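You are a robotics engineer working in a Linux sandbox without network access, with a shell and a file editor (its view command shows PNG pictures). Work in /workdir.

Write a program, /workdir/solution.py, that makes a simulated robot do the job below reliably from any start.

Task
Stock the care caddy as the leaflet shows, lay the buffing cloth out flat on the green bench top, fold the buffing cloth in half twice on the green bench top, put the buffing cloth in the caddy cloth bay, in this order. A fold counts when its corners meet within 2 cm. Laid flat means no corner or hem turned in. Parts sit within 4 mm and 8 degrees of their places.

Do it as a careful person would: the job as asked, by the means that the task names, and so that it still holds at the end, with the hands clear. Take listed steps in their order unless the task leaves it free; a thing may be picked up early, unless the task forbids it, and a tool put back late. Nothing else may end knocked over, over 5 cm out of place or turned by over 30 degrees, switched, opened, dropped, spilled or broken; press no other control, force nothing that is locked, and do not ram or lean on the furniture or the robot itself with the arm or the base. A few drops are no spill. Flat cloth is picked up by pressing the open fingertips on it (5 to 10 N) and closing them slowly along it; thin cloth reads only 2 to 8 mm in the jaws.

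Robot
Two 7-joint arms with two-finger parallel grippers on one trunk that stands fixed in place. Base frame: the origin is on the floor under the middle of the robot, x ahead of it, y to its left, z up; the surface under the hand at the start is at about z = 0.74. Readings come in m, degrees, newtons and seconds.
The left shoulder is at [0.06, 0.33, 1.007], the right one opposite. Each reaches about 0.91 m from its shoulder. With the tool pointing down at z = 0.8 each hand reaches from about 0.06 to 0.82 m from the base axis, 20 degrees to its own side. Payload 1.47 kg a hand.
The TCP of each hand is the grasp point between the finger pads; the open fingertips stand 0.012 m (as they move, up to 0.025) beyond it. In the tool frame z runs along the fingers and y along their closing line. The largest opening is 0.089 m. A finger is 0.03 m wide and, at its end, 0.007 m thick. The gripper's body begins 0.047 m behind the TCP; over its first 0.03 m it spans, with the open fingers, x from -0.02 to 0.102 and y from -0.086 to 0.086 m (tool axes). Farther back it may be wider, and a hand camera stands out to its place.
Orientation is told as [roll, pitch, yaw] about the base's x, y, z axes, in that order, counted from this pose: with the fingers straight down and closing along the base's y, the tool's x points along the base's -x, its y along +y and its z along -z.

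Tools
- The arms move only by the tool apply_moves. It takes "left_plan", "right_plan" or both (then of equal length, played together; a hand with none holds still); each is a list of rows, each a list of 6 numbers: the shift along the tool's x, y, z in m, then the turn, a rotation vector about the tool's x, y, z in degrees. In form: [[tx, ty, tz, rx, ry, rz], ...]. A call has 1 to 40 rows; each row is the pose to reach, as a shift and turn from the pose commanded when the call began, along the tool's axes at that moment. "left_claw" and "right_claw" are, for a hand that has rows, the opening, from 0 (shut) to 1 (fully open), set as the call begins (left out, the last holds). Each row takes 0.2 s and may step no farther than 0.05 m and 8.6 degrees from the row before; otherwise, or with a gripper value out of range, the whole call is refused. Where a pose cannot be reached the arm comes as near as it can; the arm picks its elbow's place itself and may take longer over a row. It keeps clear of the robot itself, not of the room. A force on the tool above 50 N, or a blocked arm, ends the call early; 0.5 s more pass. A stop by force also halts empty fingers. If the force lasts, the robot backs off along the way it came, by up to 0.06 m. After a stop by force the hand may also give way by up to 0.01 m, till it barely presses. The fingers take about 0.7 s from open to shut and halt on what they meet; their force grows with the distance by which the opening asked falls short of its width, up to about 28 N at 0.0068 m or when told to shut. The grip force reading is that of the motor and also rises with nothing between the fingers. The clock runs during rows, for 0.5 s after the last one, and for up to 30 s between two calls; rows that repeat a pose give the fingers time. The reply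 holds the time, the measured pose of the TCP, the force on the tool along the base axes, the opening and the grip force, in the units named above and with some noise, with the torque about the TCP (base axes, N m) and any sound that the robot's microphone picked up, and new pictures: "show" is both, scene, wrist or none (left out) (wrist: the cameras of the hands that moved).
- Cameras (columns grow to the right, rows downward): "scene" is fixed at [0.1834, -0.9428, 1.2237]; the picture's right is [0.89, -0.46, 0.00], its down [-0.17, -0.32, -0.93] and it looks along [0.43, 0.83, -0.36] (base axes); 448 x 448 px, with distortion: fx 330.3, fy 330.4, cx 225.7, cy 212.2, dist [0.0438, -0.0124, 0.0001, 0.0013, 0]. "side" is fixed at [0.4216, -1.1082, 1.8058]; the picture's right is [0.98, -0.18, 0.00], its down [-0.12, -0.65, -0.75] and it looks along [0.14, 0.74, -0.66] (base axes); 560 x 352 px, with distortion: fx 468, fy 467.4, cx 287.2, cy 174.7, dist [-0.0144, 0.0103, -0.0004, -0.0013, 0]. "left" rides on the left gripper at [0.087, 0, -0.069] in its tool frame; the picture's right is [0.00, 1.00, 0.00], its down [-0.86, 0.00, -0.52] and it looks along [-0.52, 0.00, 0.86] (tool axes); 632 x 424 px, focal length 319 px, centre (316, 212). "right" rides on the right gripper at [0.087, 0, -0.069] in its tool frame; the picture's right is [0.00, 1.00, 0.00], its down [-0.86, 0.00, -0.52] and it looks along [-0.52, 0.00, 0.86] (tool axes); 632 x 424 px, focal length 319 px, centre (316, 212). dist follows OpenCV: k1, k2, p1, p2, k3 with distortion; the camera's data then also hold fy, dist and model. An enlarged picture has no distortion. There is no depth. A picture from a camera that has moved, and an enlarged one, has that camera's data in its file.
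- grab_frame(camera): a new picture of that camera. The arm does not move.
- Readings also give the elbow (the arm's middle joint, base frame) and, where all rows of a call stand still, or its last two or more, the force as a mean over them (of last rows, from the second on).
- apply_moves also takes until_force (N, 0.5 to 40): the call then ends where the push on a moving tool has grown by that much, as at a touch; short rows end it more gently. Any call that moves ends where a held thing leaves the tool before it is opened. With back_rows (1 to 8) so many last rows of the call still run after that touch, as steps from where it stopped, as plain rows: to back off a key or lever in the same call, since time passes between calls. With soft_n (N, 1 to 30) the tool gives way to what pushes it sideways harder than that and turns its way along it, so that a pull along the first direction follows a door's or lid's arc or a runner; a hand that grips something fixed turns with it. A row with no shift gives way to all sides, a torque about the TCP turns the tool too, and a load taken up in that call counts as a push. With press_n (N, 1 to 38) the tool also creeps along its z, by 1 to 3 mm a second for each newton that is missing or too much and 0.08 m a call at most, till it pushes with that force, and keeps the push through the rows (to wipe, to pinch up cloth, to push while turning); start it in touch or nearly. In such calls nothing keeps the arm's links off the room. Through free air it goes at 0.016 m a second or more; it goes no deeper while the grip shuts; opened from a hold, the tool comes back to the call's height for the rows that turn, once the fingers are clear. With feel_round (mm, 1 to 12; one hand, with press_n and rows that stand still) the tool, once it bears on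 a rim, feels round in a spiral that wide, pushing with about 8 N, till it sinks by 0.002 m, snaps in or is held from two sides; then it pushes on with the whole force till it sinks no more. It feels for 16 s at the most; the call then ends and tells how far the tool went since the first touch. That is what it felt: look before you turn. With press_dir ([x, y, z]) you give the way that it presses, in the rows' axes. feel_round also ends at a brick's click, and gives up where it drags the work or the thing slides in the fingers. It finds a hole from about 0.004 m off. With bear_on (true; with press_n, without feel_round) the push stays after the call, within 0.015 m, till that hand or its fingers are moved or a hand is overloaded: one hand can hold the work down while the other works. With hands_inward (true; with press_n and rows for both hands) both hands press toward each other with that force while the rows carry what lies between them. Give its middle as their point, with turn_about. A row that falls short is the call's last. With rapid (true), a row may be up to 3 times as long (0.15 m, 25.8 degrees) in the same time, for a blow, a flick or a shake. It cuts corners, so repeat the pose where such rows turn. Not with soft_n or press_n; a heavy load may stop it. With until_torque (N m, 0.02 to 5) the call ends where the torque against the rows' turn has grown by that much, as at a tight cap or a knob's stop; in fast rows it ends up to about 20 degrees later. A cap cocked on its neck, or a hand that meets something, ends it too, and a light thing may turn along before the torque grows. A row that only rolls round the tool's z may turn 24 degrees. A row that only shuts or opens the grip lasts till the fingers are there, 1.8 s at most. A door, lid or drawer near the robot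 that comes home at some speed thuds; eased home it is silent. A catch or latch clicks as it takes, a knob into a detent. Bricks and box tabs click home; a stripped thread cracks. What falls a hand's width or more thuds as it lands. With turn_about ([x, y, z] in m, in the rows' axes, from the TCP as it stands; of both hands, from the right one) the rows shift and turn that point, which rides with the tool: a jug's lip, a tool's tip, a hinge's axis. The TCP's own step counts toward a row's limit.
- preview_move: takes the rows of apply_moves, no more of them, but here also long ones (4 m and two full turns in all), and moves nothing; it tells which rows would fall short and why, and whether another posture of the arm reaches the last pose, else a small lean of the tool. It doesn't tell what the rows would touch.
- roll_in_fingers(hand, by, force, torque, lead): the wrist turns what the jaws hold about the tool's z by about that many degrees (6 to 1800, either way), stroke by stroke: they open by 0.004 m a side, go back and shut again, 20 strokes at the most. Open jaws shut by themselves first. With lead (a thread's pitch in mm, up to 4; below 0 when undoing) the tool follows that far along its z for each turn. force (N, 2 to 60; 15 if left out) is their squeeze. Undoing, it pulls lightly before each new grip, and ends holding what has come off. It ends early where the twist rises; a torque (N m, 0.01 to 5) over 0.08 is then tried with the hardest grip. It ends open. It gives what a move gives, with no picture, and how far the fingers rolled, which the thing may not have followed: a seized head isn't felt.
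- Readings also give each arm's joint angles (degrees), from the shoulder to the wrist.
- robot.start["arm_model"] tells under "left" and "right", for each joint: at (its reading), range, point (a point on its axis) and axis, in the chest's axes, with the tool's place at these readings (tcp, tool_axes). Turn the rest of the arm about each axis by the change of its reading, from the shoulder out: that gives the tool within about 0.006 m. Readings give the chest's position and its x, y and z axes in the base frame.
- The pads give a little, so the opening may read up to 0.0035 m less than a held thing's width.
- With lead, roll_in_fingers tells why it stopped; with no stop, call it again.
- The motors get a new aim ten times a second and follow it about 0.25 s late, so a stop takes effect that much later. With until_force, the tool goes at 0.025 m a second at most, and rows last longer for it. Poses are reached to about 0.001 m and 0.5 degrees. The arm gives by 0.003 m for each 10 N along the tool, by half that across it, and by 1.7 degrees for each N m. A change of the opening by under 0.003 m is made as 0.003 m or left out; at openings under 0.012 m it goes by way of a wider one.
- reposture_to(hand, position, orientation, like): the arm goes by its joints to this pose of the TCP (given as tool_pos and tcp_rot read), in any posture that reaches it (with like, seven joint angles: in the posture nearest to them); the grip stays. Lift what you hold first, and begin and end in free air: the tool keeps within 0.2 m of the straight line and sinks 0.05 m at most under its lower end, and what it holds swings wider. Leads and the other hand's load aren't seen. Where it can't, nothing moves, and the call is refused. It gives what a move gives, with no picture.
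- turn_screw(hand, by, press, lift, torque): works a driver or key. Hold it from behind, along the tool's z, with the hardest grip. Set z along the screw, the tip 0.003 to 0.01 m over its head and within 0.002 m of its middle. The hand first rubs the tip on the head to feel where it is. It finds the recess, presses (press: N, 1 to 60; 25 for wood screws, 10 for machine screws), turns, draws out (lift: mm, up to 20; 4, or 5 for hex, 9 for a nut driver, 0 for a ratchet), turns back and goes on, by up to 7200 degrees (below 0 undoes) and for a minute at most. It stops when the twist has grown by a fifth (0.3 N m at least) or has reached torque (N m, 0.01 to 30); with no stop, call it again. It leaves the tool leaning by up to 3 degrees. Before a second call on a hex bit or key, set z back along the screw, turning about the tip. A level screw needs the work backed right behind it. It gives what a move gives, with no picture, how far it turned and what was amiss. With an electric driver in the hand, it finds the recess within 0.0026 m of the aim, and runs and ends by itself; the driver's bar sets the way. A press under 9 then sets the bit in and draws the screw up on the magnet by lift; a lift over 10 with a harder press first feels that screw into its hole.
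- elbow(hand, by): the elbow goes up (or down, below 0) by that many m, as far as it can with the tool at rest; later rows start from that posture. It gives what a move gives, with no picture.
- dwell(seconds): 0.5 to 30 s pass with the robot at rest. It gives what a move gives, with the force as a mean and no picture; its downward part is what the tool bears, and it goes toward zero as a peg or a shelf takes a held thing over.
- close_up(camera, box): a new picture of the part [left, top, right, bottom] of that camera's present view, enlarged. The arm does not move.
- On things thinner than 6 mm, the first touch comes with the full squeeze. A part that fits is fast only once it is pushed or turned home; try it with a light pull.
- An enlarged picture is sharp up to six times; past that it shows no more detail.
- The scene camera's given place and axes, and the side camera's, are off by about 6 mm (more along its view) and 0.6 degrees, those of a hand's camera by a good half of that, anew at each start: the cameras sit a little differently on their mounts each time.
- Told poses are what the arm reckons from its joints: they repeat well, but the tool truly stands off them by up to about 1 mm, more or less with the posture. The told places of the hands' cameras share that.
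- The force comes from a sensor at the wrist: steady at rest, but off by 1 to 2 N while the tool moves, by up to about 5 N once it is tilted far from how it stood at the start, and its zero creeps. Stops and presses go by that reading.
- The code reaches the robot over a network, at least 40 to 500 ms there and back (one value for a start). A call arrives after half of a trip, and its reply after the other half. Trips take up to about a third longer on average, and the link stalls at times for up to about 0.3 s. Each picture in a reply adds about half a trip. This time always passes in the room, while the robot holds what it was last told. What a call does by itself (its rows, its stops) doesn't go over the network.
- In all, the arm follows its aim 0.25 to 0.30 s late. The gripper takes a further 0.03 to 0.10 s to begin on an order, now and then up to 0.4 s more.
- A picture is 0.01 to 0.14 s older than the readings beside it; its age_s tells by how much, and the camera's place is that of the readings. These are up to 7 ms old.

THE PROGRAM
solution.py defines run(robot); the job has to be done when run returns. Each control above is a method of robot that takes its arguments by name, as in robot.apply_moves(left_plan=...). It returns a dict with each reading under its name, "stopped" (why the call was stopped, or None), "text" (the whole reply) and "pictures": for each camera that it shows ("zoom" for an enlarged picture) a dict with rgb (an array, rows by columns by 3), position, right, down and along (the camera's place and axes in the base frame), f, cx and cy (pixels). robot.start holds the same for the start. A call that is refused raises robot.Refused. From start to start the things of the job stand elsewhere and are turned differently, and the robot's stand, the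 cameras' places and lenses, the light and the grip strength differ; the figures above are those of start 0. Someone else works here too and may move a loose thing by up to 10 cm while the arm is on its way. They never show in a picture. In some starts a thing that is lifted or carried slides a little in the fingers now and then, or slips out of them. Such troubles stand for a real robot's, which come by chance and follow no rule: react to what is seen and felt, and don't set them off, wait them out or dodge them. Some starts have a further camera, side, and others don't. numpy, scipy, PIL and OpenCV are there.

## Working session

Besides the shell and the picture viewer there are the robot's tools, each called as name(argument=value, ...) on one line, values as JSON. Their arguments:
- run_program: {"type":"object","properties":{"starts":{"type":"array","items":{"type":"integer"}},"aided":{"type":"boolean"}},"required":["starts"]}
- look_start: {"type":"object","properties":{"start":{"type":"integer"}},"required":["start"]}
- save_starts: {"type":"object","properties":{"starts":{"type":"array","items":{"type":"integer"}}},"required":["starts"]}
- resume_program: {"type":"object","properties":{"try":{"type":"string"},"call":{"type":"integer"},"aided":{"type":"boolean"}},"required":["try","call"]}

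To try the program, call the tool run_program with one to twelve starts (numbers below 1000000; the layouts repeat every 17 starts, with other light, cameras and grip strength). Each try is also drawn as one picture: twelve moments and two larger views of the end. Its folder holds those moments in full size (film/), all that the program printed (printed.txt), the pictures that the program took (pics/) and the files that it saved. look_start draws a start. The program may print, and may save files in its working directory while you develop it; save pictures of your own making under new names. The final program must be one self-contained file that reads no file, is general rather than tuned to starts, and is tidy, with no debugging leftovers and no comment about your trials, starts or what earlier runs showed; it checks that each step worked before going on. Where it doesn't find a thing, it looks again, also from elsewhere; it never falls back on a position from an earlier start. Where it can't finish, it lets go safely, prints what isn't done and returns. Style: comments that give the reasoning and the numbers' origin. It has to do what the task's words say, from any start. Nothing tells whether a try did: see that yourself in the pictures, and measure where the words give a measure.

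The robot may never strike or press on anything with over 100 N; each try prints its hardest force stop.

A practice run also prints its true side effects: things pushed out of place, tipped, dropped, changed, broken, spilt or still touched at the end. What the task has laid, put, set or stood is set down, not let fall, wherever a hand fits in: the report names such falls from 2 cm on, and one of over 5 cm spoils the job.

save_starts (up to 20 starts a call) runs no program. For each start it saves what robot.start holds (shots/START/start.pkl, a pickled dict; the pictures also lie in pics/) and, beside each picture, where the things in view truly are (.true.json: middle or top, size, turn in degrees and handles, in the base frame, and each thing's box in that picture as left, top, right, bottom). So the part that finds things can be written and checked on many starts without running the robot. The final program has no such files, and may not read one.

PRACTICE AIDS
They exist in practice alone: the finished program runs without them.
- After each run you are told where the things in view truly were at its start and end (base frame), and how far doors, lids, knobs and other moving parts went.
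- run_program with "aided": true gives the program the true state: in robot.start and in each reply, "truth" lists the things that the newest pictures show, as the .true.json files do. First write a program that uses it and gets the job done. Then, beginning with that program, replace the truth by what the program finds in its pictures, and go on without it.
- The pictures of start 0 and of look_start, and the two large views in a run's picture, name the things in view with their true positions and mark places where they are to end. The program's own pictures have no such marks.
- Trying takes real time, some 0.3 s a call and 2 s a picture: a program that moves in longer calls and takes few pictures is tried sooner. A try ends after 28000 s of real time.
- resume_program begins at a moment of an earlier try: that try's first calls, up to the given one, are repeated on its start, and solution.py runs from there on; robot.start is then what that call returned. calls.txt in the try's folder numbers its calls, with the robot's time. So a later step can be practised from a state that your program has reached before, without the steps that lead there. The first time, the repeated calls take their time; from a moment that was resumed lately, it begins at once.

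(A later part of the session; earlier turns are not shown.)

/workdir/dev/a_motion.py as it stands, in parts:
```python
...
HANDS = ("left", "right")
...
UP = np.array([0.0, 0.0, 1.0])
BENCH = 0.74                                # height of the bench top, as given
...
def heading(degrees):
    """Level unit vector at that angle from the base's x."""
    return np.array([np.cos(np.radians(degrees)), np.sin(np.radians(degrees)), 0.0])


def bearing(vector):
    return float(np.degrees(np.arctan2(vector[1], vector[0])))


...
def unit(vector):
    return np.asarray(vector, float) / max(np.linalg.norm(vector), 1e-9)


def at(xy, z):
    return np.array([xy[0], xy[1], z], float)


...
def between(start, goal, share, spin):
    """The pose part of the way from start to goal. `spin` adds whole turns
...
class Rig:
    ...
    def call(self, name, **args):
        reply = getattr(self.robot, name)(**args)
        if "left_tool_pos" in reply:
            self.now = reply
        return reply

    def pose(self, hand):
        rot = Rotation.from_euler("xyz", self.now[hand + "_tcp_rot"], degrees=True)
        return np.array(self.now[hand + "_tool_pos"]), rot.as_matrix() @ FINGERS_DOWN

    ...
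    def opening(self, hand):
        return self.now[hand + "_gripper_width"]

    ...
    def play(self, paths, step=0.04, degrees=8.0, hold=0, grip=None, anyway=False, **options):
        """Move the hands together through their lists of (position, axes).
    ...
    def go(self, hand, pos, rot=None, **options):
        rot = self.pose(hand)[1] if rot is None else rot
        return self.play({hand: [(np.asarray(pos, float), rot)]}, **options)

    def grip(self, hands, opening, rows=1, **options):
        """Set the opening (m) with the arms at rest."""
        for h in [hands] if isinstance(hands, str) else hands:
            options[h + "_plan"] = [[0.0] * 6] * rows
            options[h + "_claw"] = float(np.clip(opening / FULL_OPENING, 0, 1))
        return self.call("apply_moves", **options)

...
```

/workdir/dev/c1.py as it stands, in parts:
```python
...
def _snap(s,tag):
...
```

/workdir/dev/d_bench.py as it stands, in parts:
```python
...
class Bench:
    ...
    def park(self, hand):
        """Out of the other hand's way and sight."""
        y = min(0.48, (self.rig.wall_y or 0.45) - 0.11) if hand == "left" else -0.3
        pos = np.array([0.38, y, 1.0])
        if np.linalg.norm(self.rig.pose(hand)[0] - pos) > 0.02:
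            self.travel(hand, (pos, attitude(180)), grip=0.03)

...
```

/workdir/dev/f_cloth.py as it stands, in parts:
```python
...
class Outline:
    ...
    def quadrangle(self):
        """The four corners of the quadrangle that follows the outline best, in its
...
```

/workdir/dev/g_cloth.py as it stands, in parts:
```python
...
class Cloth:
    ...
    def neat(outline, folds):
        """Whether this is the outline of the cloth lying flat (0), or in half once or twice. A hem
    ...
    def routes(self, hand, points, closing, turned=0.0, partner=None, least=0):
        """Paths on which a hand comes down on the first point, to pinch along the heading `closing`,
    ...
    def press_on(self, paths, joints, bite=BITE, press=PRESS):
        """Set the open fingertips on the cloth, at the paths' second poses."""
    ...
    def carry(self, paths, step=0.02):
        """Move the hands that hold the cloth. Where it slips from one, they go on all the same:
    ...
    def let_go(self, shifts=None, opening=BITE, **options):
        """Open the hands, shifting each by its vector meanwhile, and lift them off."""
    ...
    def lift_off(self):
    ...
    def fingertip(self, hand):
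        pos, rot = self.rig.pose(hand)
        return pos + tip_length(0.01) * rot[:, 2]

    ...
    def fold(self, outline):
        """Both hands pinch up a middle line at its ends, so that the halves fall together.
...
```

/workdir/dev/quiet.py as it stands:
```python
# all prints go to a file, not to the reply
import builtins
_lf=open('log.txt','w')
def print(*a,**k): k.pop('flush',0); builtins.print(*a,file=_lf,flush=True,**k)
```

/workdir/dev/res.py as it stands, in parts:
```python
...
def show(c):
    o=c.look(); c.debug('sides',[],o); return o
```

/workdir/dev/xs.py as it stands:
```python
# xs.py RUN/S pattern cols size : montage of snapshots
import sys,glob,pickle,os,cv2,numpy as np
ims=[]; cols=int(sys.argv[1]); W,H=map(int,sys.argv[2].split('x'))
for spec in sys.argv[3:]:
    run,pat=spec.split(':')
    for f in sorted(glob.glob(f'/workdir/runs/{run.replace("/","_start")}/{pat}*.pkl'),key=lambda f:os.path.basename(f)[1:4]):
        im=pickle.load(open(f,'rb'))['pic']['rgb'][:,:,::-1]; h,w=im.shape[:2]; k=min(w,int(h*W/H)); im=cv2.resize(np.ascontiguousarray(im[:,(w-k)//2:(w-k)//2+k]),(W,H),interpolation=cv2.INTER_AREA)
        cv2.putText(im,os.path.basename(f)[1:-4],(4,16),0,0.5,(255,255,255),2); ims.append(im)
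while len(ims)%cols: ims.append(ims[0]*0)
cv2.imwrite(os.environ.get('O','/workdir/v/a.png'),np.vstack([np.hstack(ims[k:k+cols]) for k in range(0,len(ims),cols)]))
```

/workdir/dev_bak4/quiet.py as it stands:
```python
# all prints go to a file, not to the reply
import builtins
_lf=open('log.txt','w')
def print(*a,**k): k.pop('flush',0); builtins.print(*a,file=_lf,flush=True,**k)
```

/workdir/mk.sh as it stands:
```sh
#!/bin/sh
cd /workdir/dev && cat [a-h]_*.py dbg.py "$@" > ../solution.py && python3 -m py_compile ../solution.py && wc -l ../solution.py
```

```bash
cd /workdir; cat > dev/x17.py <<'E'
def wr(c,tag,hands=HANDS,box=(156,150,476,424)):
    g=c.rig
    for h in hands:
        p=g.call('close_up',camera=h,box=list(box))['pictures']['zoom']; pickle.dump(dict(pic=p),open(f'w{g.n:03d}_{tag}_{h[0]}.pkl','wb'))
    t=g.truth['buffing cloth']; print(tag,np.round(np.array(t['own_corners'])*1e3).astype(int).tolist(),[g.opening(h) for h in HANDS],[np.round(c.fingertip(h)*1e3).tolist() for h in HANDS])
def folds(c,b,g):
    def lay_fold(paths,way,target):
        P=paths
        c.carry({h:[P[h][2]] for h in P}); wr(c,'a'); _snap(c,'a')
        c.carry({h:[P[h][3]] for h in P}); wr(c,'top'); _snap(c,'top')
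        for s in (0.3,0.5,0.75,1):
            c.carry({h:[between(P[h][3],P[h][4],s,0)[:2]] for h in P}); wr(c,f's{s}'); _snap(c,'s')
        c.carry({h:[P[h][5]] for h in P}); wr(c,'end'); _snap(c,'end')
        c.spot=target; c.let_go({hand: 0.012 * way for hand in paths}, opening=0.032)
    c.lay_fold=lay_fold; c.PRESS=10
    _p=c.press_on; c.press_on=lambda *a,**k:_p(*a,**{**k,'press':12})
    _s=c.shut; c.shut=lambda **k:_s(**{**k,'press':12})
    c.folds=1; c.spine=heading(210); o=show(c); c.fold(o); o=show(c); print(c.neat(o,2))
E
./mk.sh quiet.py r1.py c1.py res.py x17.py
```

```text
2428 ../solution.py
```

resume_program(try="037_start2", call=205, aided=true)

```text
start 2: the program ran to its end; ended at 383 s after 57 calls; force stops 0; side effects: none; picture: runs/042_start2/film.png
truly, at the start (base frame, m): guitar polish bottle middle [0.354, -0.129, 0.796], turned 0.0 degrees; lemon oil bottle middle [0.486, 0.029, 0.789], turned -49.0 degrees; fret paste tin middle [0.429, -0.204, 0.753], turned -172.0 degrees; string cleaner stick middle [0.405, -0.314, 0.78], turned -56.0 degrees; fret eraser middle [0.359, 0.0, 0.754], turned -66.0 degrees; dusting brush middle [0.546, 0.051, 0.79], turned -124.0 degrees; buffing cloth middle [0.515, 0.221, 0.758], its own corners [[0.478, 0.229, 0.741], [0.504, 0.122, 0.741], [0.451, 0.195, 0.745], [0.596, 0.329, 0.741]], 23% lying open; green bench top top [0.727, 0.035, 0.74], turned 90.0 degrees; caddy cloth bay top [0.582, -0.136, 0.746], turned 90.0 degrees; care caddy middle [0.582, -0.202, 0.757], turned -90.0 degrees
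truly, at the end (base frame, m): guitar polish bottle middle [0.648, -0.329, 0.804], turned -5.0 degrees; lemon oil bottle middle [0.649, -0.261, 0.797], turned 7.0 degrees; fret paste tin middle [0.582, -0.329, 0.775], turned -93.0 degrees; string cleaner stick middle [0.586, -0.261, 0.788], turned -54.0 degrees; fret eraser middle [0.516, -0.328, 0.774], turned -90.0 degrees; dusting brush middle [0.521, -0.259, 0.798], turned -124.0 degrees; buffing cloth middle [0.497, 0.147, 0.746], its own corners [[0.521, 0.251, 0.741], [0.525, 0.211, 0.741], [0.52, 0.239, 0.743], [0.495, 0.241, 0.745]], 27% lying open; green bench top top [0.727, 0.035, 0.74], turned 90.0 degrees; caddy cloth bay top [0.582, -0.136, 0.746], turned 90.0 degrees
```

```bash
cd /workdir; for d in runs/042*; do cut -c1-250 $d/log.txt; done; python3 dev/xs.py 7 280x240  '042/2:w*_r' '042/2:w*_l' 042/2:x
```

```text
folds 01:17:58
#4 t=326 LOOK folds=1 open=0.50 whole=True sides [150, 293, 146, 295] stray 6 mid [500, 149] truth [[634, 54, 742], [633, 57, 748], [490, 309, 742], [485, 307, 741]] 0.5 0.755
#4 t=326 fold [20, 20, 30, 35, -90]
#13 t=346 shut r[461, 132, 748] yaw30 ln20 sw-2 F[0.3, 0.5, 12.2] w6.5 l[544, 173, 747] yaw210 ln20 sw-30 F[-1.6, 0.7, 14.0] w4.8
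a [[597, 161, 741], [595, 161, 743], [550, 214, 742], [535, 220, 741]] [0.0043, 0.0024] [[539.0, 176.0, 857.0], [453.0, 123.0, 857.0]]
top [[511, 269, 765], [511, 263, 771], [492, 281, 783], [474, 273, 763]] [0.0043, 0.0024] [[473.0, 256.0, 901.0], [393.0, 200.0, 904.0]]
s0.3 [[515, 266, 741], [529, 219, 741], [509, 258, 746], [486, 261, 742]] [0.0043, 0.0024] [[494.0, 228.0, 863.0], [413.0, 173.0, 866.0]]
s0.5 [[513, 269, 741], [529, 220, 741], [507, 264, 743], [482, 265, 742]] [0.0043, 0.0024] [[507.0, 209.0, 838.0], [427.0, 152.0, 839.0]]
s0.75 [[513, 269, 741], [529, 219, 741], [505, 264, 743], [482, 265, 743]] [0.0043, 0.0024] [[523.0, 184.0, 805.0], [444.0, 129.0, 807.0]]
s1 [[512, 269, 741], [529, 218, 741], [504, 264, 743], [481, 265, 743]] [0.0043, 0.0024] [[540.0, 161.0, 774.0], [460.0, 105.0, 775.0]]
end [[522, 250, 741], [525, 211, 741], [521, 238, 743], [496, 241, 744]] [0.0043, 0.0024] [[564.0, 127.0, 755.0], [484.0, 72.0, 758.0]]
#48 t=367 laid r[484, 72, 758] yaw35 ln30 sw-25 F[0.5, 0.5, 0.4] w2.4 l[564, 127, 755] yaw215 ln20 sw-43 F[-0.8, 0.3, 2.7] w4.3
#57 t=383 LOOK folds=2 open=0.26 whole=True sides [159, 140, 143, 162] stray 9 mid [495, 148] truth [[521, 251, 741], [525, 211, 741], [520, 239, 743], [495, 241, 745]] 0.27 0.761
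False
rt 99 58.30000000000001 01:19:36
```

View /workdir/v/a.png

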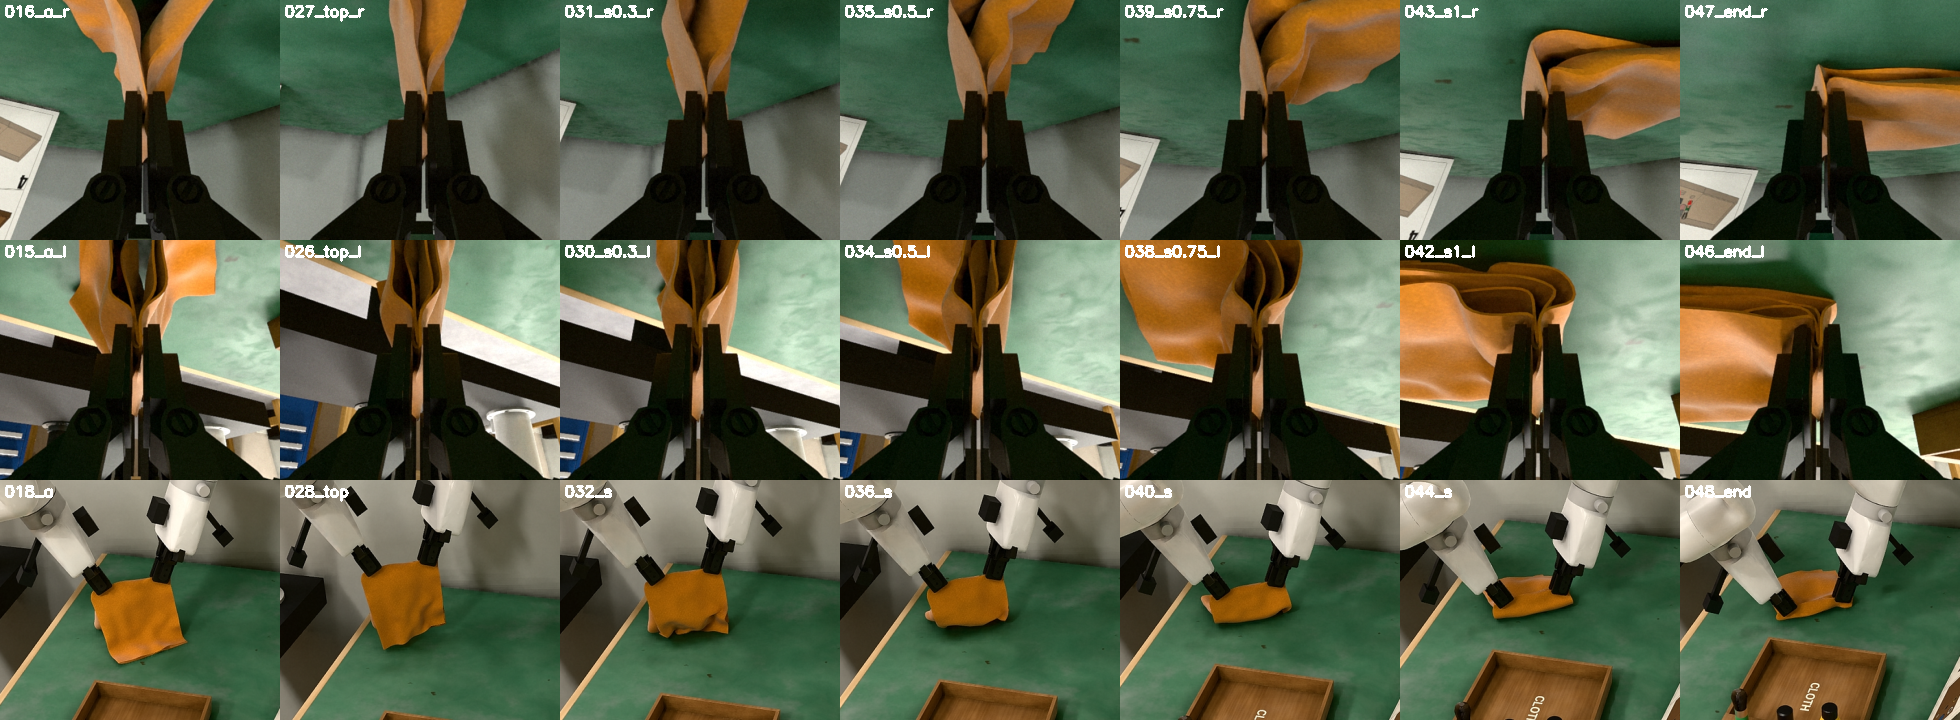

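```bash
cd /workdir; cat > dev/x18.py <<'E'
def wr(c,tag,hands=HANDS,box=(106,100,526,424),snap=True):
    g=c.rig
    for h in hands:
        p=g.call('close_up',camera=h,box=list(box))['pictures']['zoom']; pickle.dump(dict(pic=p),open(f'w{g.n:03d}_{tag}_{h[0]}.pkl','wb'))
    t=g.truth['buffing cloth']; print(tag,np.round(np.array(t['own_corners'])*1e3).astype(int).tolist(),[g.opening(h) for h in hands],[np.round(c.fingertip(h)*1e3).tolist() for h in hands])
    if snap: _snap(c,tag)
def scoop(c,out,bite,press):
    g=c.rig; n=int(np.ceil(bite/0.012)); ops=np.linspace(bite,0,n+1)
    for a,op in zip(ops,ops[1:]):
        g.play({h:[(g.pose(h)[0]-(a-op)/2*out,g.pose(h)[1])] for h in c.holding},grip=op,hold=1,press_n=press,anyway=True)
    g.grip(c.holding,0.0,rows=2,press_n=press)
def folds(c,b,g):
    c.folds=1; o=show(c); q=o.quadrangle()[0]; m=(q+np.roll(q,1,0))/2; b.park('right')
    ends=sorted(max((m[0::2],m[1::2]),key=lambda e:np.linalg.norm(e[0]-e[1])),key=lambda p:-p[1]); w=unit(ends[1]-ends[0]); B=0.035; bite=B+0.008
    p=at(ends[0]+(B-bite/2)*w,BENCH); s=at(ends[0]+B*w,BENCH); e=at(ends[1]-B*w,BENCH)
    pts=[p,s+0.004*UP,s+0.35*(e-s)+0.08*UP,s+0.65*(e-s)+0.08*UP,e+0.012*UP]
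    plan=c.plan({'left':c.routes('left',pts,bearing(w))}); c.press_on(*plan,bite=bite,press=5); P=plan[0]['left']
    scoop(c,-w,bite,5); wr(c,'shut',['left'])
    for i in (3,4,5): c.carry({'left':[P[i]]}); wr(c,f'c{i}',['left'])
    pos,rot=g.pose('left'); g.go('left',pos+0.0*w,grip=0.02,hold=2); wr(c,'open',['left'])
    g.go('left',pos+0.055*w-0.004*UP,step=0.01); wr(c,'on',['left']); c.lift_off()
    c.folds=2; c.spot=(ends[1]-0.07*w); o=show(c); print(c.neat(o,2))
E
./mk.sh quiet.py r1.py c1.py res.py x18.py; cat > dev/both.sh <<'E'
# both.sh RUN/S cols WxH : top views above the snapshots
cd /workdir; r=$1; cut -c1-250 runs/${r/\//_start}/log.txt; TOP=1 N=${N:-300} python3 dev/story.py $r; cp v/a.png v/c.png; python3 dev/xs.py $2 $3 "$r:w" "$r:x"; python3 -c "
import cv2,numpy as np
a=cv2.imread('v/a.png');c=cv2.imread('v/c.png');w=max(a.shape[1],c.shape[1]);P=lambda i:np.pad(i,((0,0),(0,w-i.shape[1]),(0,0)));cv2.imwrite('v/a.png',np.vstack([P(c),P(a)]))"
E
```

```text
2432 ../solution.py
```

resume_program(try="037_start2", call=205, aided=true)

```text
start 2: the program ran to its end; ended at 364 s after 41 calls; force stops 0; side effects: none; picture: runs/043_start2/film.png
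truly, at the start (base frame, m): guitar polish bottle middle [0.354, -0.129, 0.796], turned 0.0 degrees; lemon oil bottle middle [0.486, 0.029, 0.789], turned -49.0 degrees; fret paste tin middle [0.429, -0.204, 0.753], turned -172.0 degrees; string cleaner stick middle [0.405, -0.314, 0.78], turned -56.0 degrees; fret eraser middle [0.359, 0.0, 0.754], turned -66.0 degrees; dusting brush middle [0.546, 0.051, 0.79], turned -124.0 degrees; buffing cloth middle [0.515, 0.221, 0.758], its own corners [[0.478, 0.229, 0.741], [0.504, 0.122, 0.741], [0.451, 0.195, 0.745], [0.596, 0.329, 0.741]], 23% lying open; green bench top top [0.727, 0.035, 0.74], turned 90.0 degrees; caddy cloth bay top [0.582, -0.136, 0.746], turned 90.0 degrees; care caddy middle [0.582, -0.202, 0.757], turned -90.0 degrees
truly, at the end (base frame, m): guitar polish bottle middle [0.648, -0.329, 0.804], turned -5.0 degrees; lemon oil bottle middle [0.649, -0.261, 0.797], turned 7.0 degrees; fret paste tin middle [0.582, -0.329, 0.775], turned -93.0 degrees; string cleaner stick middle [0.586, -0.261, 0.788], turned -54.0 degrees; fret eraser middle [0.516, -0.328, 0.774], turned -90.0 degrees; dusting brush middle [0.521, -0.259, 0.798], turned -124.0 degrees; buffing cloth middle [0.556, 0.061, 0.745], its own corners [[0.655, 0.043, 0.741], [0.655, 0.044, 0.748], [0.654, 0.052, 0.745], [0.647, 0.05, 0.753]], 27% lying open; green bench top top [0.727, 0.035, 0.74], turned 90.0 degrees; caddy cloth bay top [0.582, -0.136, 0.746], turned 90.0 degrees
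```

```bash
bash /workdir/dev/both.sh 043/2 6 320x250
```

```text
folds 01:21:54
#4 t=326 LOOK folds=1 open=0.50 whole=True sides [150, 293, 145, 295] stray 6 mid [500, 149] truth [[634, 54, 742], [633, 57, 748], [490, 309, 742], [485, 307, 741]] 0.5 0.755
shut [[633, 56, 742], [632, 59, 748], [488, 295, 765], [482, 294, 757]] [0.006] [[445.0, 245.0, 742.0]]
c3 [[636, 53, 742], [635, 56, 748], [532, 227, 829], [527, 223, 825]] [0.006] [[482.0, 177.0, 818.0]]
c4 [[636, 53, 742], [635, 56, 748], [566, 169, 833], [561, 166, 827]] [0.006] [[517.0, 119.0, 819.0]]
c5 [[639, 51, 742], [639, 52, 747], [607, 103, 769], [598, 101, 768]] [0.006] [[558.0, 53.0, 753.0]]
open [[640, 51, 742], [640, 51, 749], [625, 83, 773], [618, 82, 772]] [0.0199] [[559.0, 52.0, 752.0]]
on [[655, 43, 742], [655, 43, 747], [654, 52, 745], [637, 45, 774]] [0.0199] [[586.0, 5.0, 749.0]]
#41 t=364 LOOK folds=2 open=0.25 whole=True sides [150, 147, 149, 148] stray 9 mid [554, 62] truth [[655, 43, 741], [655, 44, 748], [654, 52, 745], [647, 50, 753]] 0.27 0.76
True
rt 54 39.400000000000034 01:22:48
2
```

View /workdir/v/a.png

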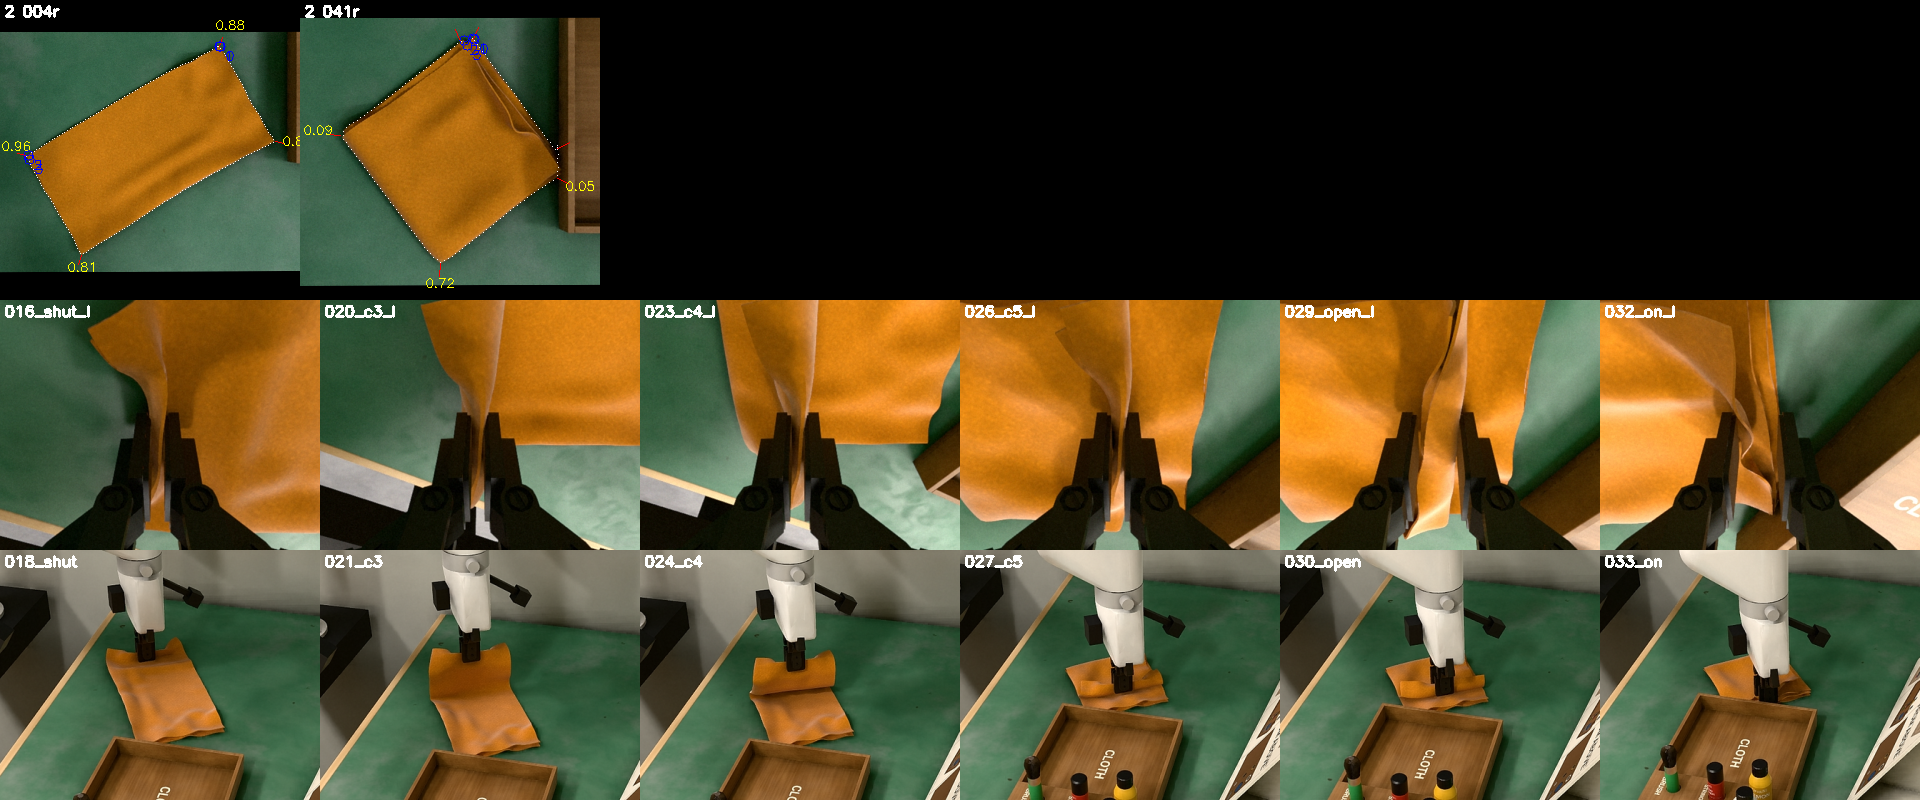

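```bash
cd /workdir && wc -l dev/[a-h]_*.py dev/dbg.py dev/c1.py dev/r1.py dev/quiet.py && cat dev/a_motion.py
```

```text
   418 dev/a_motion.py
   208 dev/b_view.py
   465 dev/c_find.py
   246 dev/d_bench.py
   319 dev/e_stock.py
   128 dev/f_cloth.py
   497 dev/g_cloth.py
    15 dev/h_run.py
    43 dev/dbg.py
    36 dev/c1.py
    18 dev/r1.py
     4 dev/quiet.py
  2397 total
import itertools

import cv2
import numpy as np
from scipy import ndimage, optimize
from scipy.spatial.distance import cdist
from scipy.spatial.transform import Rotation

HANDS = ("left", "right")
OTHER = {"left": "right", "right": "left"}
UP = np.array([0.0, 0.0, 1.0])
BENCH = 0.74                                # height of the bench top, as given

# ---------------------------------------------------------------------------
# The hand, from the robot's description
# ---------------------------------------------------------------------------
FINGERS_DOWN = np.diag([-1.0, 1.0, -1.0])   # tool axes at roll = pitch = yaw = 0
FULL_OPENING = 0.089
CAMERA_AT = np.array([0.087, 0.0, -0.069])  # in the tool's frame


class Failed(Exception):
    """A step could not be done; the text says which."""


def tip_length(opening):
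    """How far the fingertips stand beyond the TCP. They swing on links, from
    0.012 m when open to 0.025 m (the values between: touched on the bench)."""
    return float(np.interp(opening, [0.0, 0.022, 0.044, 0.067, 0.089],
                           [0.0242, 0.025, 0.0237, 0.0195, 0.012]))


def hand_boxes(opening):
    """The hand as boxes (two corners each, tool frame), measured in pictures
    of one hand taken by the other. The first ten are the fingers and their links."""
    tip, pad = tip_length(opening), opening / 2
    finger = [(0.0, 0.008, 0.008), (0.008, 0.040, 0.014), (0.040, 0.052, 0.024),
              (0.052, 0.064, 0.033), (0.064, 0.095, 0.044)]     # from and to (behind the tip), thickness
    boxes = [[(-0.016, side * pad, tip - end), (0.016, side * (pad + thick), tip - start)]
             for side in (1, -1) for start, end, thick in finger]
    boxes += [[(-0.024, -0.053, -0.100), (0.030, 0.053, -0.047)],     # body
              [(-0.038, -0.053, -0.190), (0.038, 0.053, -0.100)],
              [(-0.058, -0.016, -0.122), (-0.030, 0.016, -0.080)],    # box on its back
              [(0.030, -0.006, -0.130), (0.075, 0.006, -0.090)],      # the camera and its stalk
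              [(0.073, -0.016, -0.100), (0.112, 0.016, -0.063)]]
    return np.array(boxes)


def box_points(box, spacing):
    """Points on a box's faces, corners included, at most `spacing` apart."""
    counts = np.ceil(np.abs(box[1] - box[0]) / spacing).astype(int) + 1
    index = np.indices(counts).reshape(3, -1).T
    index = index[((index == 0) | (index == counts - 1)).any(1)]
    return box[0] + index / (counts - 1) * (box[1] - box[0])


def hand_points(opening, spacing=0.011):
    return np.vstack([box_points(box, spacing) for box in hand_boxes(opening)])


class Block:
    """An obstacle: a box whose upright edges are rounded by `radius`, so also a cylinder."""

    def __init__(self, centre, axes, half, radius=0.0):
        self.centre, self.axes, self.half, self.radius = centre, axes, np.array(half), radius

    def points(self):
        return self.centre + box_points(np.array([-self.half, self.half]), 0.05) @ self.axes.T

    def distance(self, points):
        beyond = np.maximum(np.abs((points - self.centre) @ self.axes) - self.half, 0)
        sideways = np.maximum(np.hypot(beyond[..., 0], beyond[..., 1]) - self.radius, 0)
        return np.hypot(sideways, beyond[..., 2])


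def turn(axis, angle):
    """Rotation matrix about a unit axis, angle in radians (Rodrigues)."""
    x, y, z = axis
    cross = np.array([[0, -z, y], [z, 0, -x], [-y, x, 0]])
    return np.eye(3) + np.sin(angle) * cross + (1 - np.cos(angle)) * cross @ cross


def rotvec(matrix):
    return Rotation.from_matrix(matrix).as_rotvec()


def heading(degrees):
    """Level unit vector at that angle from the base's x."""
    return np.array([np.cos(np.radians(degrees)), np.sin(np.radians(degrees)), 0.0])


def bearing(vector):
    return float(np.degrees(np.arctan2(vector[1], vector[0])))


def wrap(degrees, period=360.0):
    return (degrees + period / 2) % period - period / 2


def unit(vector):
    return np.asarray(vector, float) / max(np.linalg.norm(vector), 1e-9)


def at(xy, z):
    return np.array([xy[0], xy[1], z], float)


def attitude(yaw, lean=0.0, toward=0.0):
    """Tool axes: fingers down, turned by yaw, then leant so that the tips
    swing by `lean` degrees toward the heading `toward`."""
    return (turn(np.cross(heading(toward), UP), np.radians(lean))
            @ turn(UP, np.radians(yaw)) @ FINGERS_DOWN)


# ---------------------------------------------------------------------------
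# Kinematics. The robot does not keep its arms off the room, so every path is
# first played through on this model.
# ---------------------------------------------------------------------------
class Chain:
    """One arm, built from robot.start["arm_model"]."""

    HAND = hand_points(0.06, spacing=0.035)

    def __init__(self, model, chest):
        self.zero = np.radians(model["at"])
        self.limits = np.radians(model["range"])
        self.points = np.array(model["point"]) + chest
        self.axes = np.array([unit(a) for a in model["axis"]])
        self.tcp = np.array(model["tcp"]) + chest
        self.tool = np.array(model["tool_axes"]).T
        self.shoulder = self.points[0]

    def forward(self, q):
        """TCP, tool axes, and each joint's point and axis at the angles q."""
        rot, shift = np.eye(3), np.zeros(3)
        points, axes = np.empty((7, 3)), np.empty((7, 3))
        for i in range(7):
            points[i] = rot @ self.points[i] + shift
            axes[i] = rot @ self.axes[i]
            rot = rot @ turn(self.axes[i], q[i] - self.zero[i])
            shift = points[i] - rot @ self.points[i]
        return rot @ self.tcp + shift, rot @ self.tool, points, axes

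    @staticmethod
    def swivel(points):
        """Angle of the elbow about the line shoulder-wrist; 0 is on top, and
        it grows toward the robot's left."""
        line = unit(points[4] - points[0])
        left = unit(np.cross(UP, line))
        elbow = points[3] - points[0]
        return np.arctan2(elbow @ left, elbow @ np.cross(line, left))

    def solve(self, q, pos, rot, swivel=None, rounds=8):
        """Joint angles for a pose by least-norm steps from q, which is how
        the robot itself picks its elbow. None if the pose is not reached."""
        q = np.array(q, float)
        for _ in range(rounds):
            p, r, points, axes = self.forward(q)
            error = np.r_[pos - p, rotvec(rot @ r.T)]
            jac = np.vstack([np.cross(axes, p - points).T, axes.T])
            if swivel is not None:
                now = self.swivel(points)
                slope = [(self.swivel(self.forward(q + 1e-4 * e)[2]) - now) / 1e-4
                         for e in np.eye(7)]
                jac = np.vstack([jac, 0.2 * np.array(slope)])
                error = np.r_[error, 0.2 * (swivel - now)]
            if np.abs(error).max() < 3e-4:
                return q
            step = jac.T @ np.linalg.solve(jac @ jac.T + 1e-5 * np.eye(len(error)), error)
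            q += step * min(1.0, 0.4 / np.abs(step).max())
        return None

    def posture(self, pos, rot, swivel):
        """Joint angles with the elbow above, swung by `swivel` (radians)."""
        azimuth = np.radians(bearing(pos - self.shoulder))
        sense = self.axes[0][2]        # the left arm counts its odd joints the other way
        side = np.sign(swivel)
        seed = np.array([sense * (azimuth + 1.3 * side), 0.5 * abs(side),
                         -sense * 1.3 * side, 1.9, 0.0, 1.2, 0.0])
        r = self.forward(seed)[1]
        seed[6] = sense * np.arctan2(rot[:, 0] @ r[:, 1], rot[:, 0] @ r[:, 0])
        q = self.solve(seed, pos, rot, swivel, rounds=40)
        if q is None:
            return None
        q[0::2] = wrap(q[0::2], 2 * np.pi)
        return q

    def spheres(self, q):
        """Centres and radii of spheres round the links and on the hand. The
        housings at the elbow stand 0.115 m out to one side, those at the wrist 0.08 m."""
        p, r, points, axes = self.forward(q)
        elbow, wrist = points[3], points[4]
        housing = elbow + 0.07 * axes[3]
        arm = [elbow, housing, points[2], 0.6 * housing + 0.4 * wrist, 0.3 * elbow + 0.7 * wrist,
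               wrist + 0.035 * axes[5], wrist - 0.035 * axes[5], points[6]]
        return (np.vstack([arm, p - 0.21 * r[:, 2], p + self.HAND @ r.T]),
                np.r_[np.full(9, 0.048), np.zeros(len(self.HAND))])


def between(start, goal, share, spin):
    """The pose part of the way from start to goal. `spin` adds whole turns
    about the fingers' axis, to go round the way that joint 7 has room for."""
    (p0, r0), (p1, r1) = start, goal
    axis = np.cross(r0[:, 2], r1[:, 2])
    swing = np.arctan2(np.linalg.norm(axis), r0[:, 2] @ r1[:, 2])
    axis = unit(axis)
    rest = (turn(axis, swing) @ r0).T @ r1
    twist = np.arctan2(rest[1, 0], rest[0, 0]) + 2 * np.pi * spin
    return (p0 + share * (p1 - p0), turn(axis, share * swing) @ r0 @ turn(UP, share * twist),
            np.degrees(np.hypot(swing, twist)))


class Rig:
    """The robot, moved by poses in the base frame."""

    # Swivels of the elbows to choose from, the usual one first. The left elbow leans inward, away
    # from the wall, and so far that the upper arm does not pass the upright, where it could flip.
    SWIVELS = {"left": np.radians([-30, -45, -60, -15, -75, 20, 40]), "right": np.radians([0, -25, -50, 20])}
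    # Room kept to the joints' ends (degrees): near them the robot swings its elbow.
    MARGIN = np.radians([[12, 12, 12, 22, 12, 12, 35], [12, 12, 12, 10, 12, 12, 35]])

    def __init__(self, robot):
        self.robot = robot
        self.now = robot.start
        chest = np.array(robot.start["chest position"])
        self.chain = {h: Chain(robot.start["arm_model"][h], chest) for h in HANDS}
        self.mount = {h: np.zeros(6) for h in HANDS}   # the cameras' errors, once measured
        self.light = {}                                # the green top's colour in each
        self.wall_y = None
        self.obstacles = []      # Blocks that the whole arm keeps off

    def call(self, name, **args):
        reply = getattr(self.robot, name)(**args)
        if "left_tool_pos" in reply:
            self.now = reply
        return reply

    def pose(self, hand):
        rot = Rotation.from_euler("xyz", self.now[hand + "_tcp_rot"], degrees=True)
        return np.array(self.now[hand + "_tool_pos"]), rot.as_matrix() @ FINGERS_DOWN

    def joints(self):
        return {h: np.radians(self.now[h + "_joint angles"]) for h in HANDS}

    def opening(self, hand):
        return self.now[hand + "_gripper_width"]

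    # -- planning -------------------------------------------------------------
    def room(self, joints, hands):
        """The least distance of these arms from the wall, the obstacles and the other arm. The
        robot itself halts where a link comes within 0.03 m of the other arm, so that much is taken off."""
        spheres = {h: self.chain[h].spheres(joints[h]) for h in HANDS}
        (left, left_radii), (right, right_radii) = spheres.values()
        link = (left_radii[:, None] + right_radii) > 0
        least = (cdist(left, right) - left_radii[:, None] - right_radii - np.where(link, 0.035, 0.012)).min()
        for centres, radii in (spheres[h] for h in hands):
            if self.wall_y is not None:
                least = min(least, (self.wall_y - centres[:, 1] - radii).min())
            for block in self.obstacles:
                least = min(least, (block.distance(centres) - radii).min())
        return least

    def slack(self, joints, hands):
        """The least room that any joint has beyond its margin (radians). An upper arm that
        comes upright with the elbow bent sideways can flip over, so that counts as an end too."""
        least = np.inf
        for q, limits in ((joints[h], self.chain[h].limits) for h in hands):
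            upright = max(abs(q[1]) - np.radians(15), 0.6 - abs(np.sin(q[2])))
            least = min(least, upright, (np.array([q - limits[:, 0], limits[:, 1] - q]) - self.MARGIN).min())
        return least

    def follow(self, joints, rows, lenient=False):
        """Joint angles after the hands' rows, or None if an arm falls short or comes
        too near a joint's end or an obstacle (unless it is leaving). What was planned
        is done leniently, as an elbow is never quite where the plan had it."""
        slack = min(self.slack(joints, rows) - 0.03, 0) - 0.12 * lenient
        room = min(self.room(joints, rows) - 0.004, 0.008) - 0.004 * lenient
        joints = dict(joints)
        for poses in zip(*rows.values()):
            for hand, pose in zip(rows, poses):
                joints[hand] = self.chain[hand].solve(joints[hand], *pose)
                if joints[hand] is None:
                    return None
            if self.slack(joints, rows) < slack or self.room(joints, rows) < room:
                return None
        return joints

    def way(self, paths, joints=None, lenient=False):
        """The whole turns about the fingers (see `between`) with which the hands get along
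        their paths, and the joint angles then; None for both if they can't."""
        joints = joints or self.joints()
        starts = {h: self.chain[h].forward(joints[h])[:2] for h in paths}
        for turns in itertools.product((0, 1, -1), repeat=len(paths)):
            spins = dict(zip(paths, turns))
            end = self.follow(joints, self.rows(starts, paths, 0.05, 12.0, spins), lenient)
            if end is not None:
                return spins, end
        return None, None

    def postures(self, poses, choices=None, room=0.012):
        """One after another, the joint angles that put these hands at their poses with that much room."""
        found = {h: {} for h in poses}
        orders = itertools.product(*(range(len(self.SWIVELS[h][:choices])) for h in poses))
        for order in sorted(orders, key=sum):
            joints = self.joints()
            for hand, i in zip(poses, order):
                if i not in found[hand]:
                    found[hand][i] = self.chain[hand].posture(*poses[hand], self.SWIVELS[hand][i])
                joints[hand] = found[hand][i]
                if found[hand].get(0) is None:      # out of reach, whatever the elbow does
                    return
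            if all(q is not None for q in joints.values()):
                if self.slack(joints, poses) >= 0 and self.room(joints, poses) >= room:
                    yield joints

    def rehearsals(self, paths, choices=None, room=0.012):
        """One after another, the joint angles at the paths' first poses from which the hands get through the rest."""
        starts = {h: path[0] for h, path in paths.items()}
        rows = self.rows(starts, {h: path[1:] for h, path in paths.items()}, 0.06, 15.0)
        return (joints for joints in self.postures(starts, choices, room) if self.follow(joints, rows) is not None)

    def rehearse(self, paths, choices=None):
        return next(self.rehearsals(paths, choices), None)

    def fits(self, hand, poses):
        """Whether the hand, in its usual posture, can go through these poses."""
        return self.rehearse({hand: poses}, choices=1) is not None

    @staticmethod
    def rows(starts, paths, step, degrees, spins=None):
        """The hands' paths, cut alike into rows of at most step and degrees."""
        here = dict(starts)
        rows = {h: [] for h in paths}
        for i in range(len(next(iter(paths.values())))):
            spin = {h: spins[h] if spins and i == 0 else 0 for h in paths}
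            count = max(max(np.linalg.norm(paths[h][i][0] - here[h][0]) / step,
                            between(here[h], paths[h][i], 0, spin[h])[2] / degrees) for h in paths)
            count = max(1, int(np.ceil(count)))
            for h in paths:
                rows[h] += [between(here[h], paths[h][i], k / count, spin[h])[:2]
                            for k in range(1, count + 1)]
                here[h] = paths[h][i]
        return rows

    # -- moving ---------------------------------------------------------------
    def play(self, paths, step=0.04, degrees=8.0, hold=0, grip=None, anyway=False, **options):
        """Move the hands together through their lists of (position, axes).
        `anyway` is for short moves that must not be refused, such as letting go and lifting off."""
        spins = self.way(paths)[0] or self.way(paths, lenient=True)[0]
        if spins is None and not anyway:
            raise Failed(f"there is no clear way for the {' and '.join(paths)} arm")
        starts = {h: self.pose(h) for h in paths}
        rows = {h: r + r[-1:] * hold for h, r in self.rows(starts, paths, step, degrees, spins).items()}
        for first in range(0, len(next(iter(rows.values()))), 40):
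            for h in paths:
                pos, rot = starts[h]
                part = rows[h][first:first + 40]
                options[h + "_plan"] = [np.r_[(p - pos) @ rot, np.degrees(rotvec(rot.T @ r))].tolist()
                                        for p, r in part]
                if grip is not None:
                    options[h + "_claw"] = float(np.clip(grip / FULL_OPENING, 0, 1))
                starts[h] = part[-1]
            reply = self.call("apply_moves", **options)
            if reply["stopped"]:
                break
        return reply

    def go(self, hand, pos, rot=None, **options):
        rot = self.pose(hand)[1] if rot is None else rot
        return self.play({hand: [(np.asarray(pos, float), rot)]}, **options)

    def grip(self, hands, opening, rows=1, **options):
        """Set the opening (m) with the arms at rest."""
        for h in [hands] if isinstance(hands, str) else hands:
            options[h + "_plan"] = [[0.0] * 6] * rows
            options[h + "_claw"] = float(np.clip(opening / FULL_OPENING, 0, 1))
        return self.call("apply_moves", **options)

    def swing_elbow(self, hand, goal=None, tolerance=8.0):
        """Bring the elbow to where it is at the joint angles `goal`, or to its usual place. The robot goes there
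        by its joints; in steps of 25 degrees that leaves the tool where it is. But from a posture of another kind
        the tool swings wide, which is only done high above the things: False if it is not done for that reason."""
        chain, (pos, rot), joints = self.chain[hand], self.pose(hand), self.joints()
        now = chain.swivel(chain.forward(joints[hand])[2])
        swivel = self.SWIVELS[hand][0] if goal is None else chain.swivel(chain.forward(goal)[2])
        last = chain.posture(pos, rot, swivel)
        if last is None or np.abs(last - joints[hand]).max() < np.radians(tolerance):
            return True
        if self.slack({**joints, hand: last}, [hand]) < -0.2 or self.room({**joints, hand: last}, [hand]) < 0:
            return True
        count = int(np.ceil(abs(swivel - now) / np.radians(25) + 1e-6))
        for value in np.linspace(now, swivel, count + 1)[1:]:
            q = chain.posture(pos, rot, value)
            if q is None:
                continue
            passed = np.linspace(self.joints()[hand], q, 9)
            swept = np.array([chain.spheres(p)[0][-len(chain.HAND):] for p in passed])
            room = min(self.room({**joints, hand: p}, [hand]) for p in passed)
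            if np.abs(swept - swept[0]).max() > 0.03 and (swept[..., 2].min() < BENCH + 0.14 or room < -0.03):
                return False
            try:
                self.call("reposture_to", hand=hand, position=pos.tolist(),
                          orientation=list(self.now[hand + "_tcp_rot"]), like=np.degrees(q).tolist())
            except self.robot.Refused:
                break
        return True

    def prepare(self, paths):
        """Swing the elbows, if need be, so that the hands get along these paths. False if they can't."""
        if self.way(paths)[0] is not None:
            return True
        room = min(self.room(self.joints(), paths) - 0.004, 0.012)
        for joints in itertools.islice(self.rehearsals({h: [self.pose(h)] + p for h, p in paths.items()}, room=room), 3):
            for hand in paths:
                self.swing_elbow(hand, joints[hand], 2.0)
            if self.way(paths)[0] is not None:
                return True
        return self.way(paths, lenient=True)[0] is not None
```

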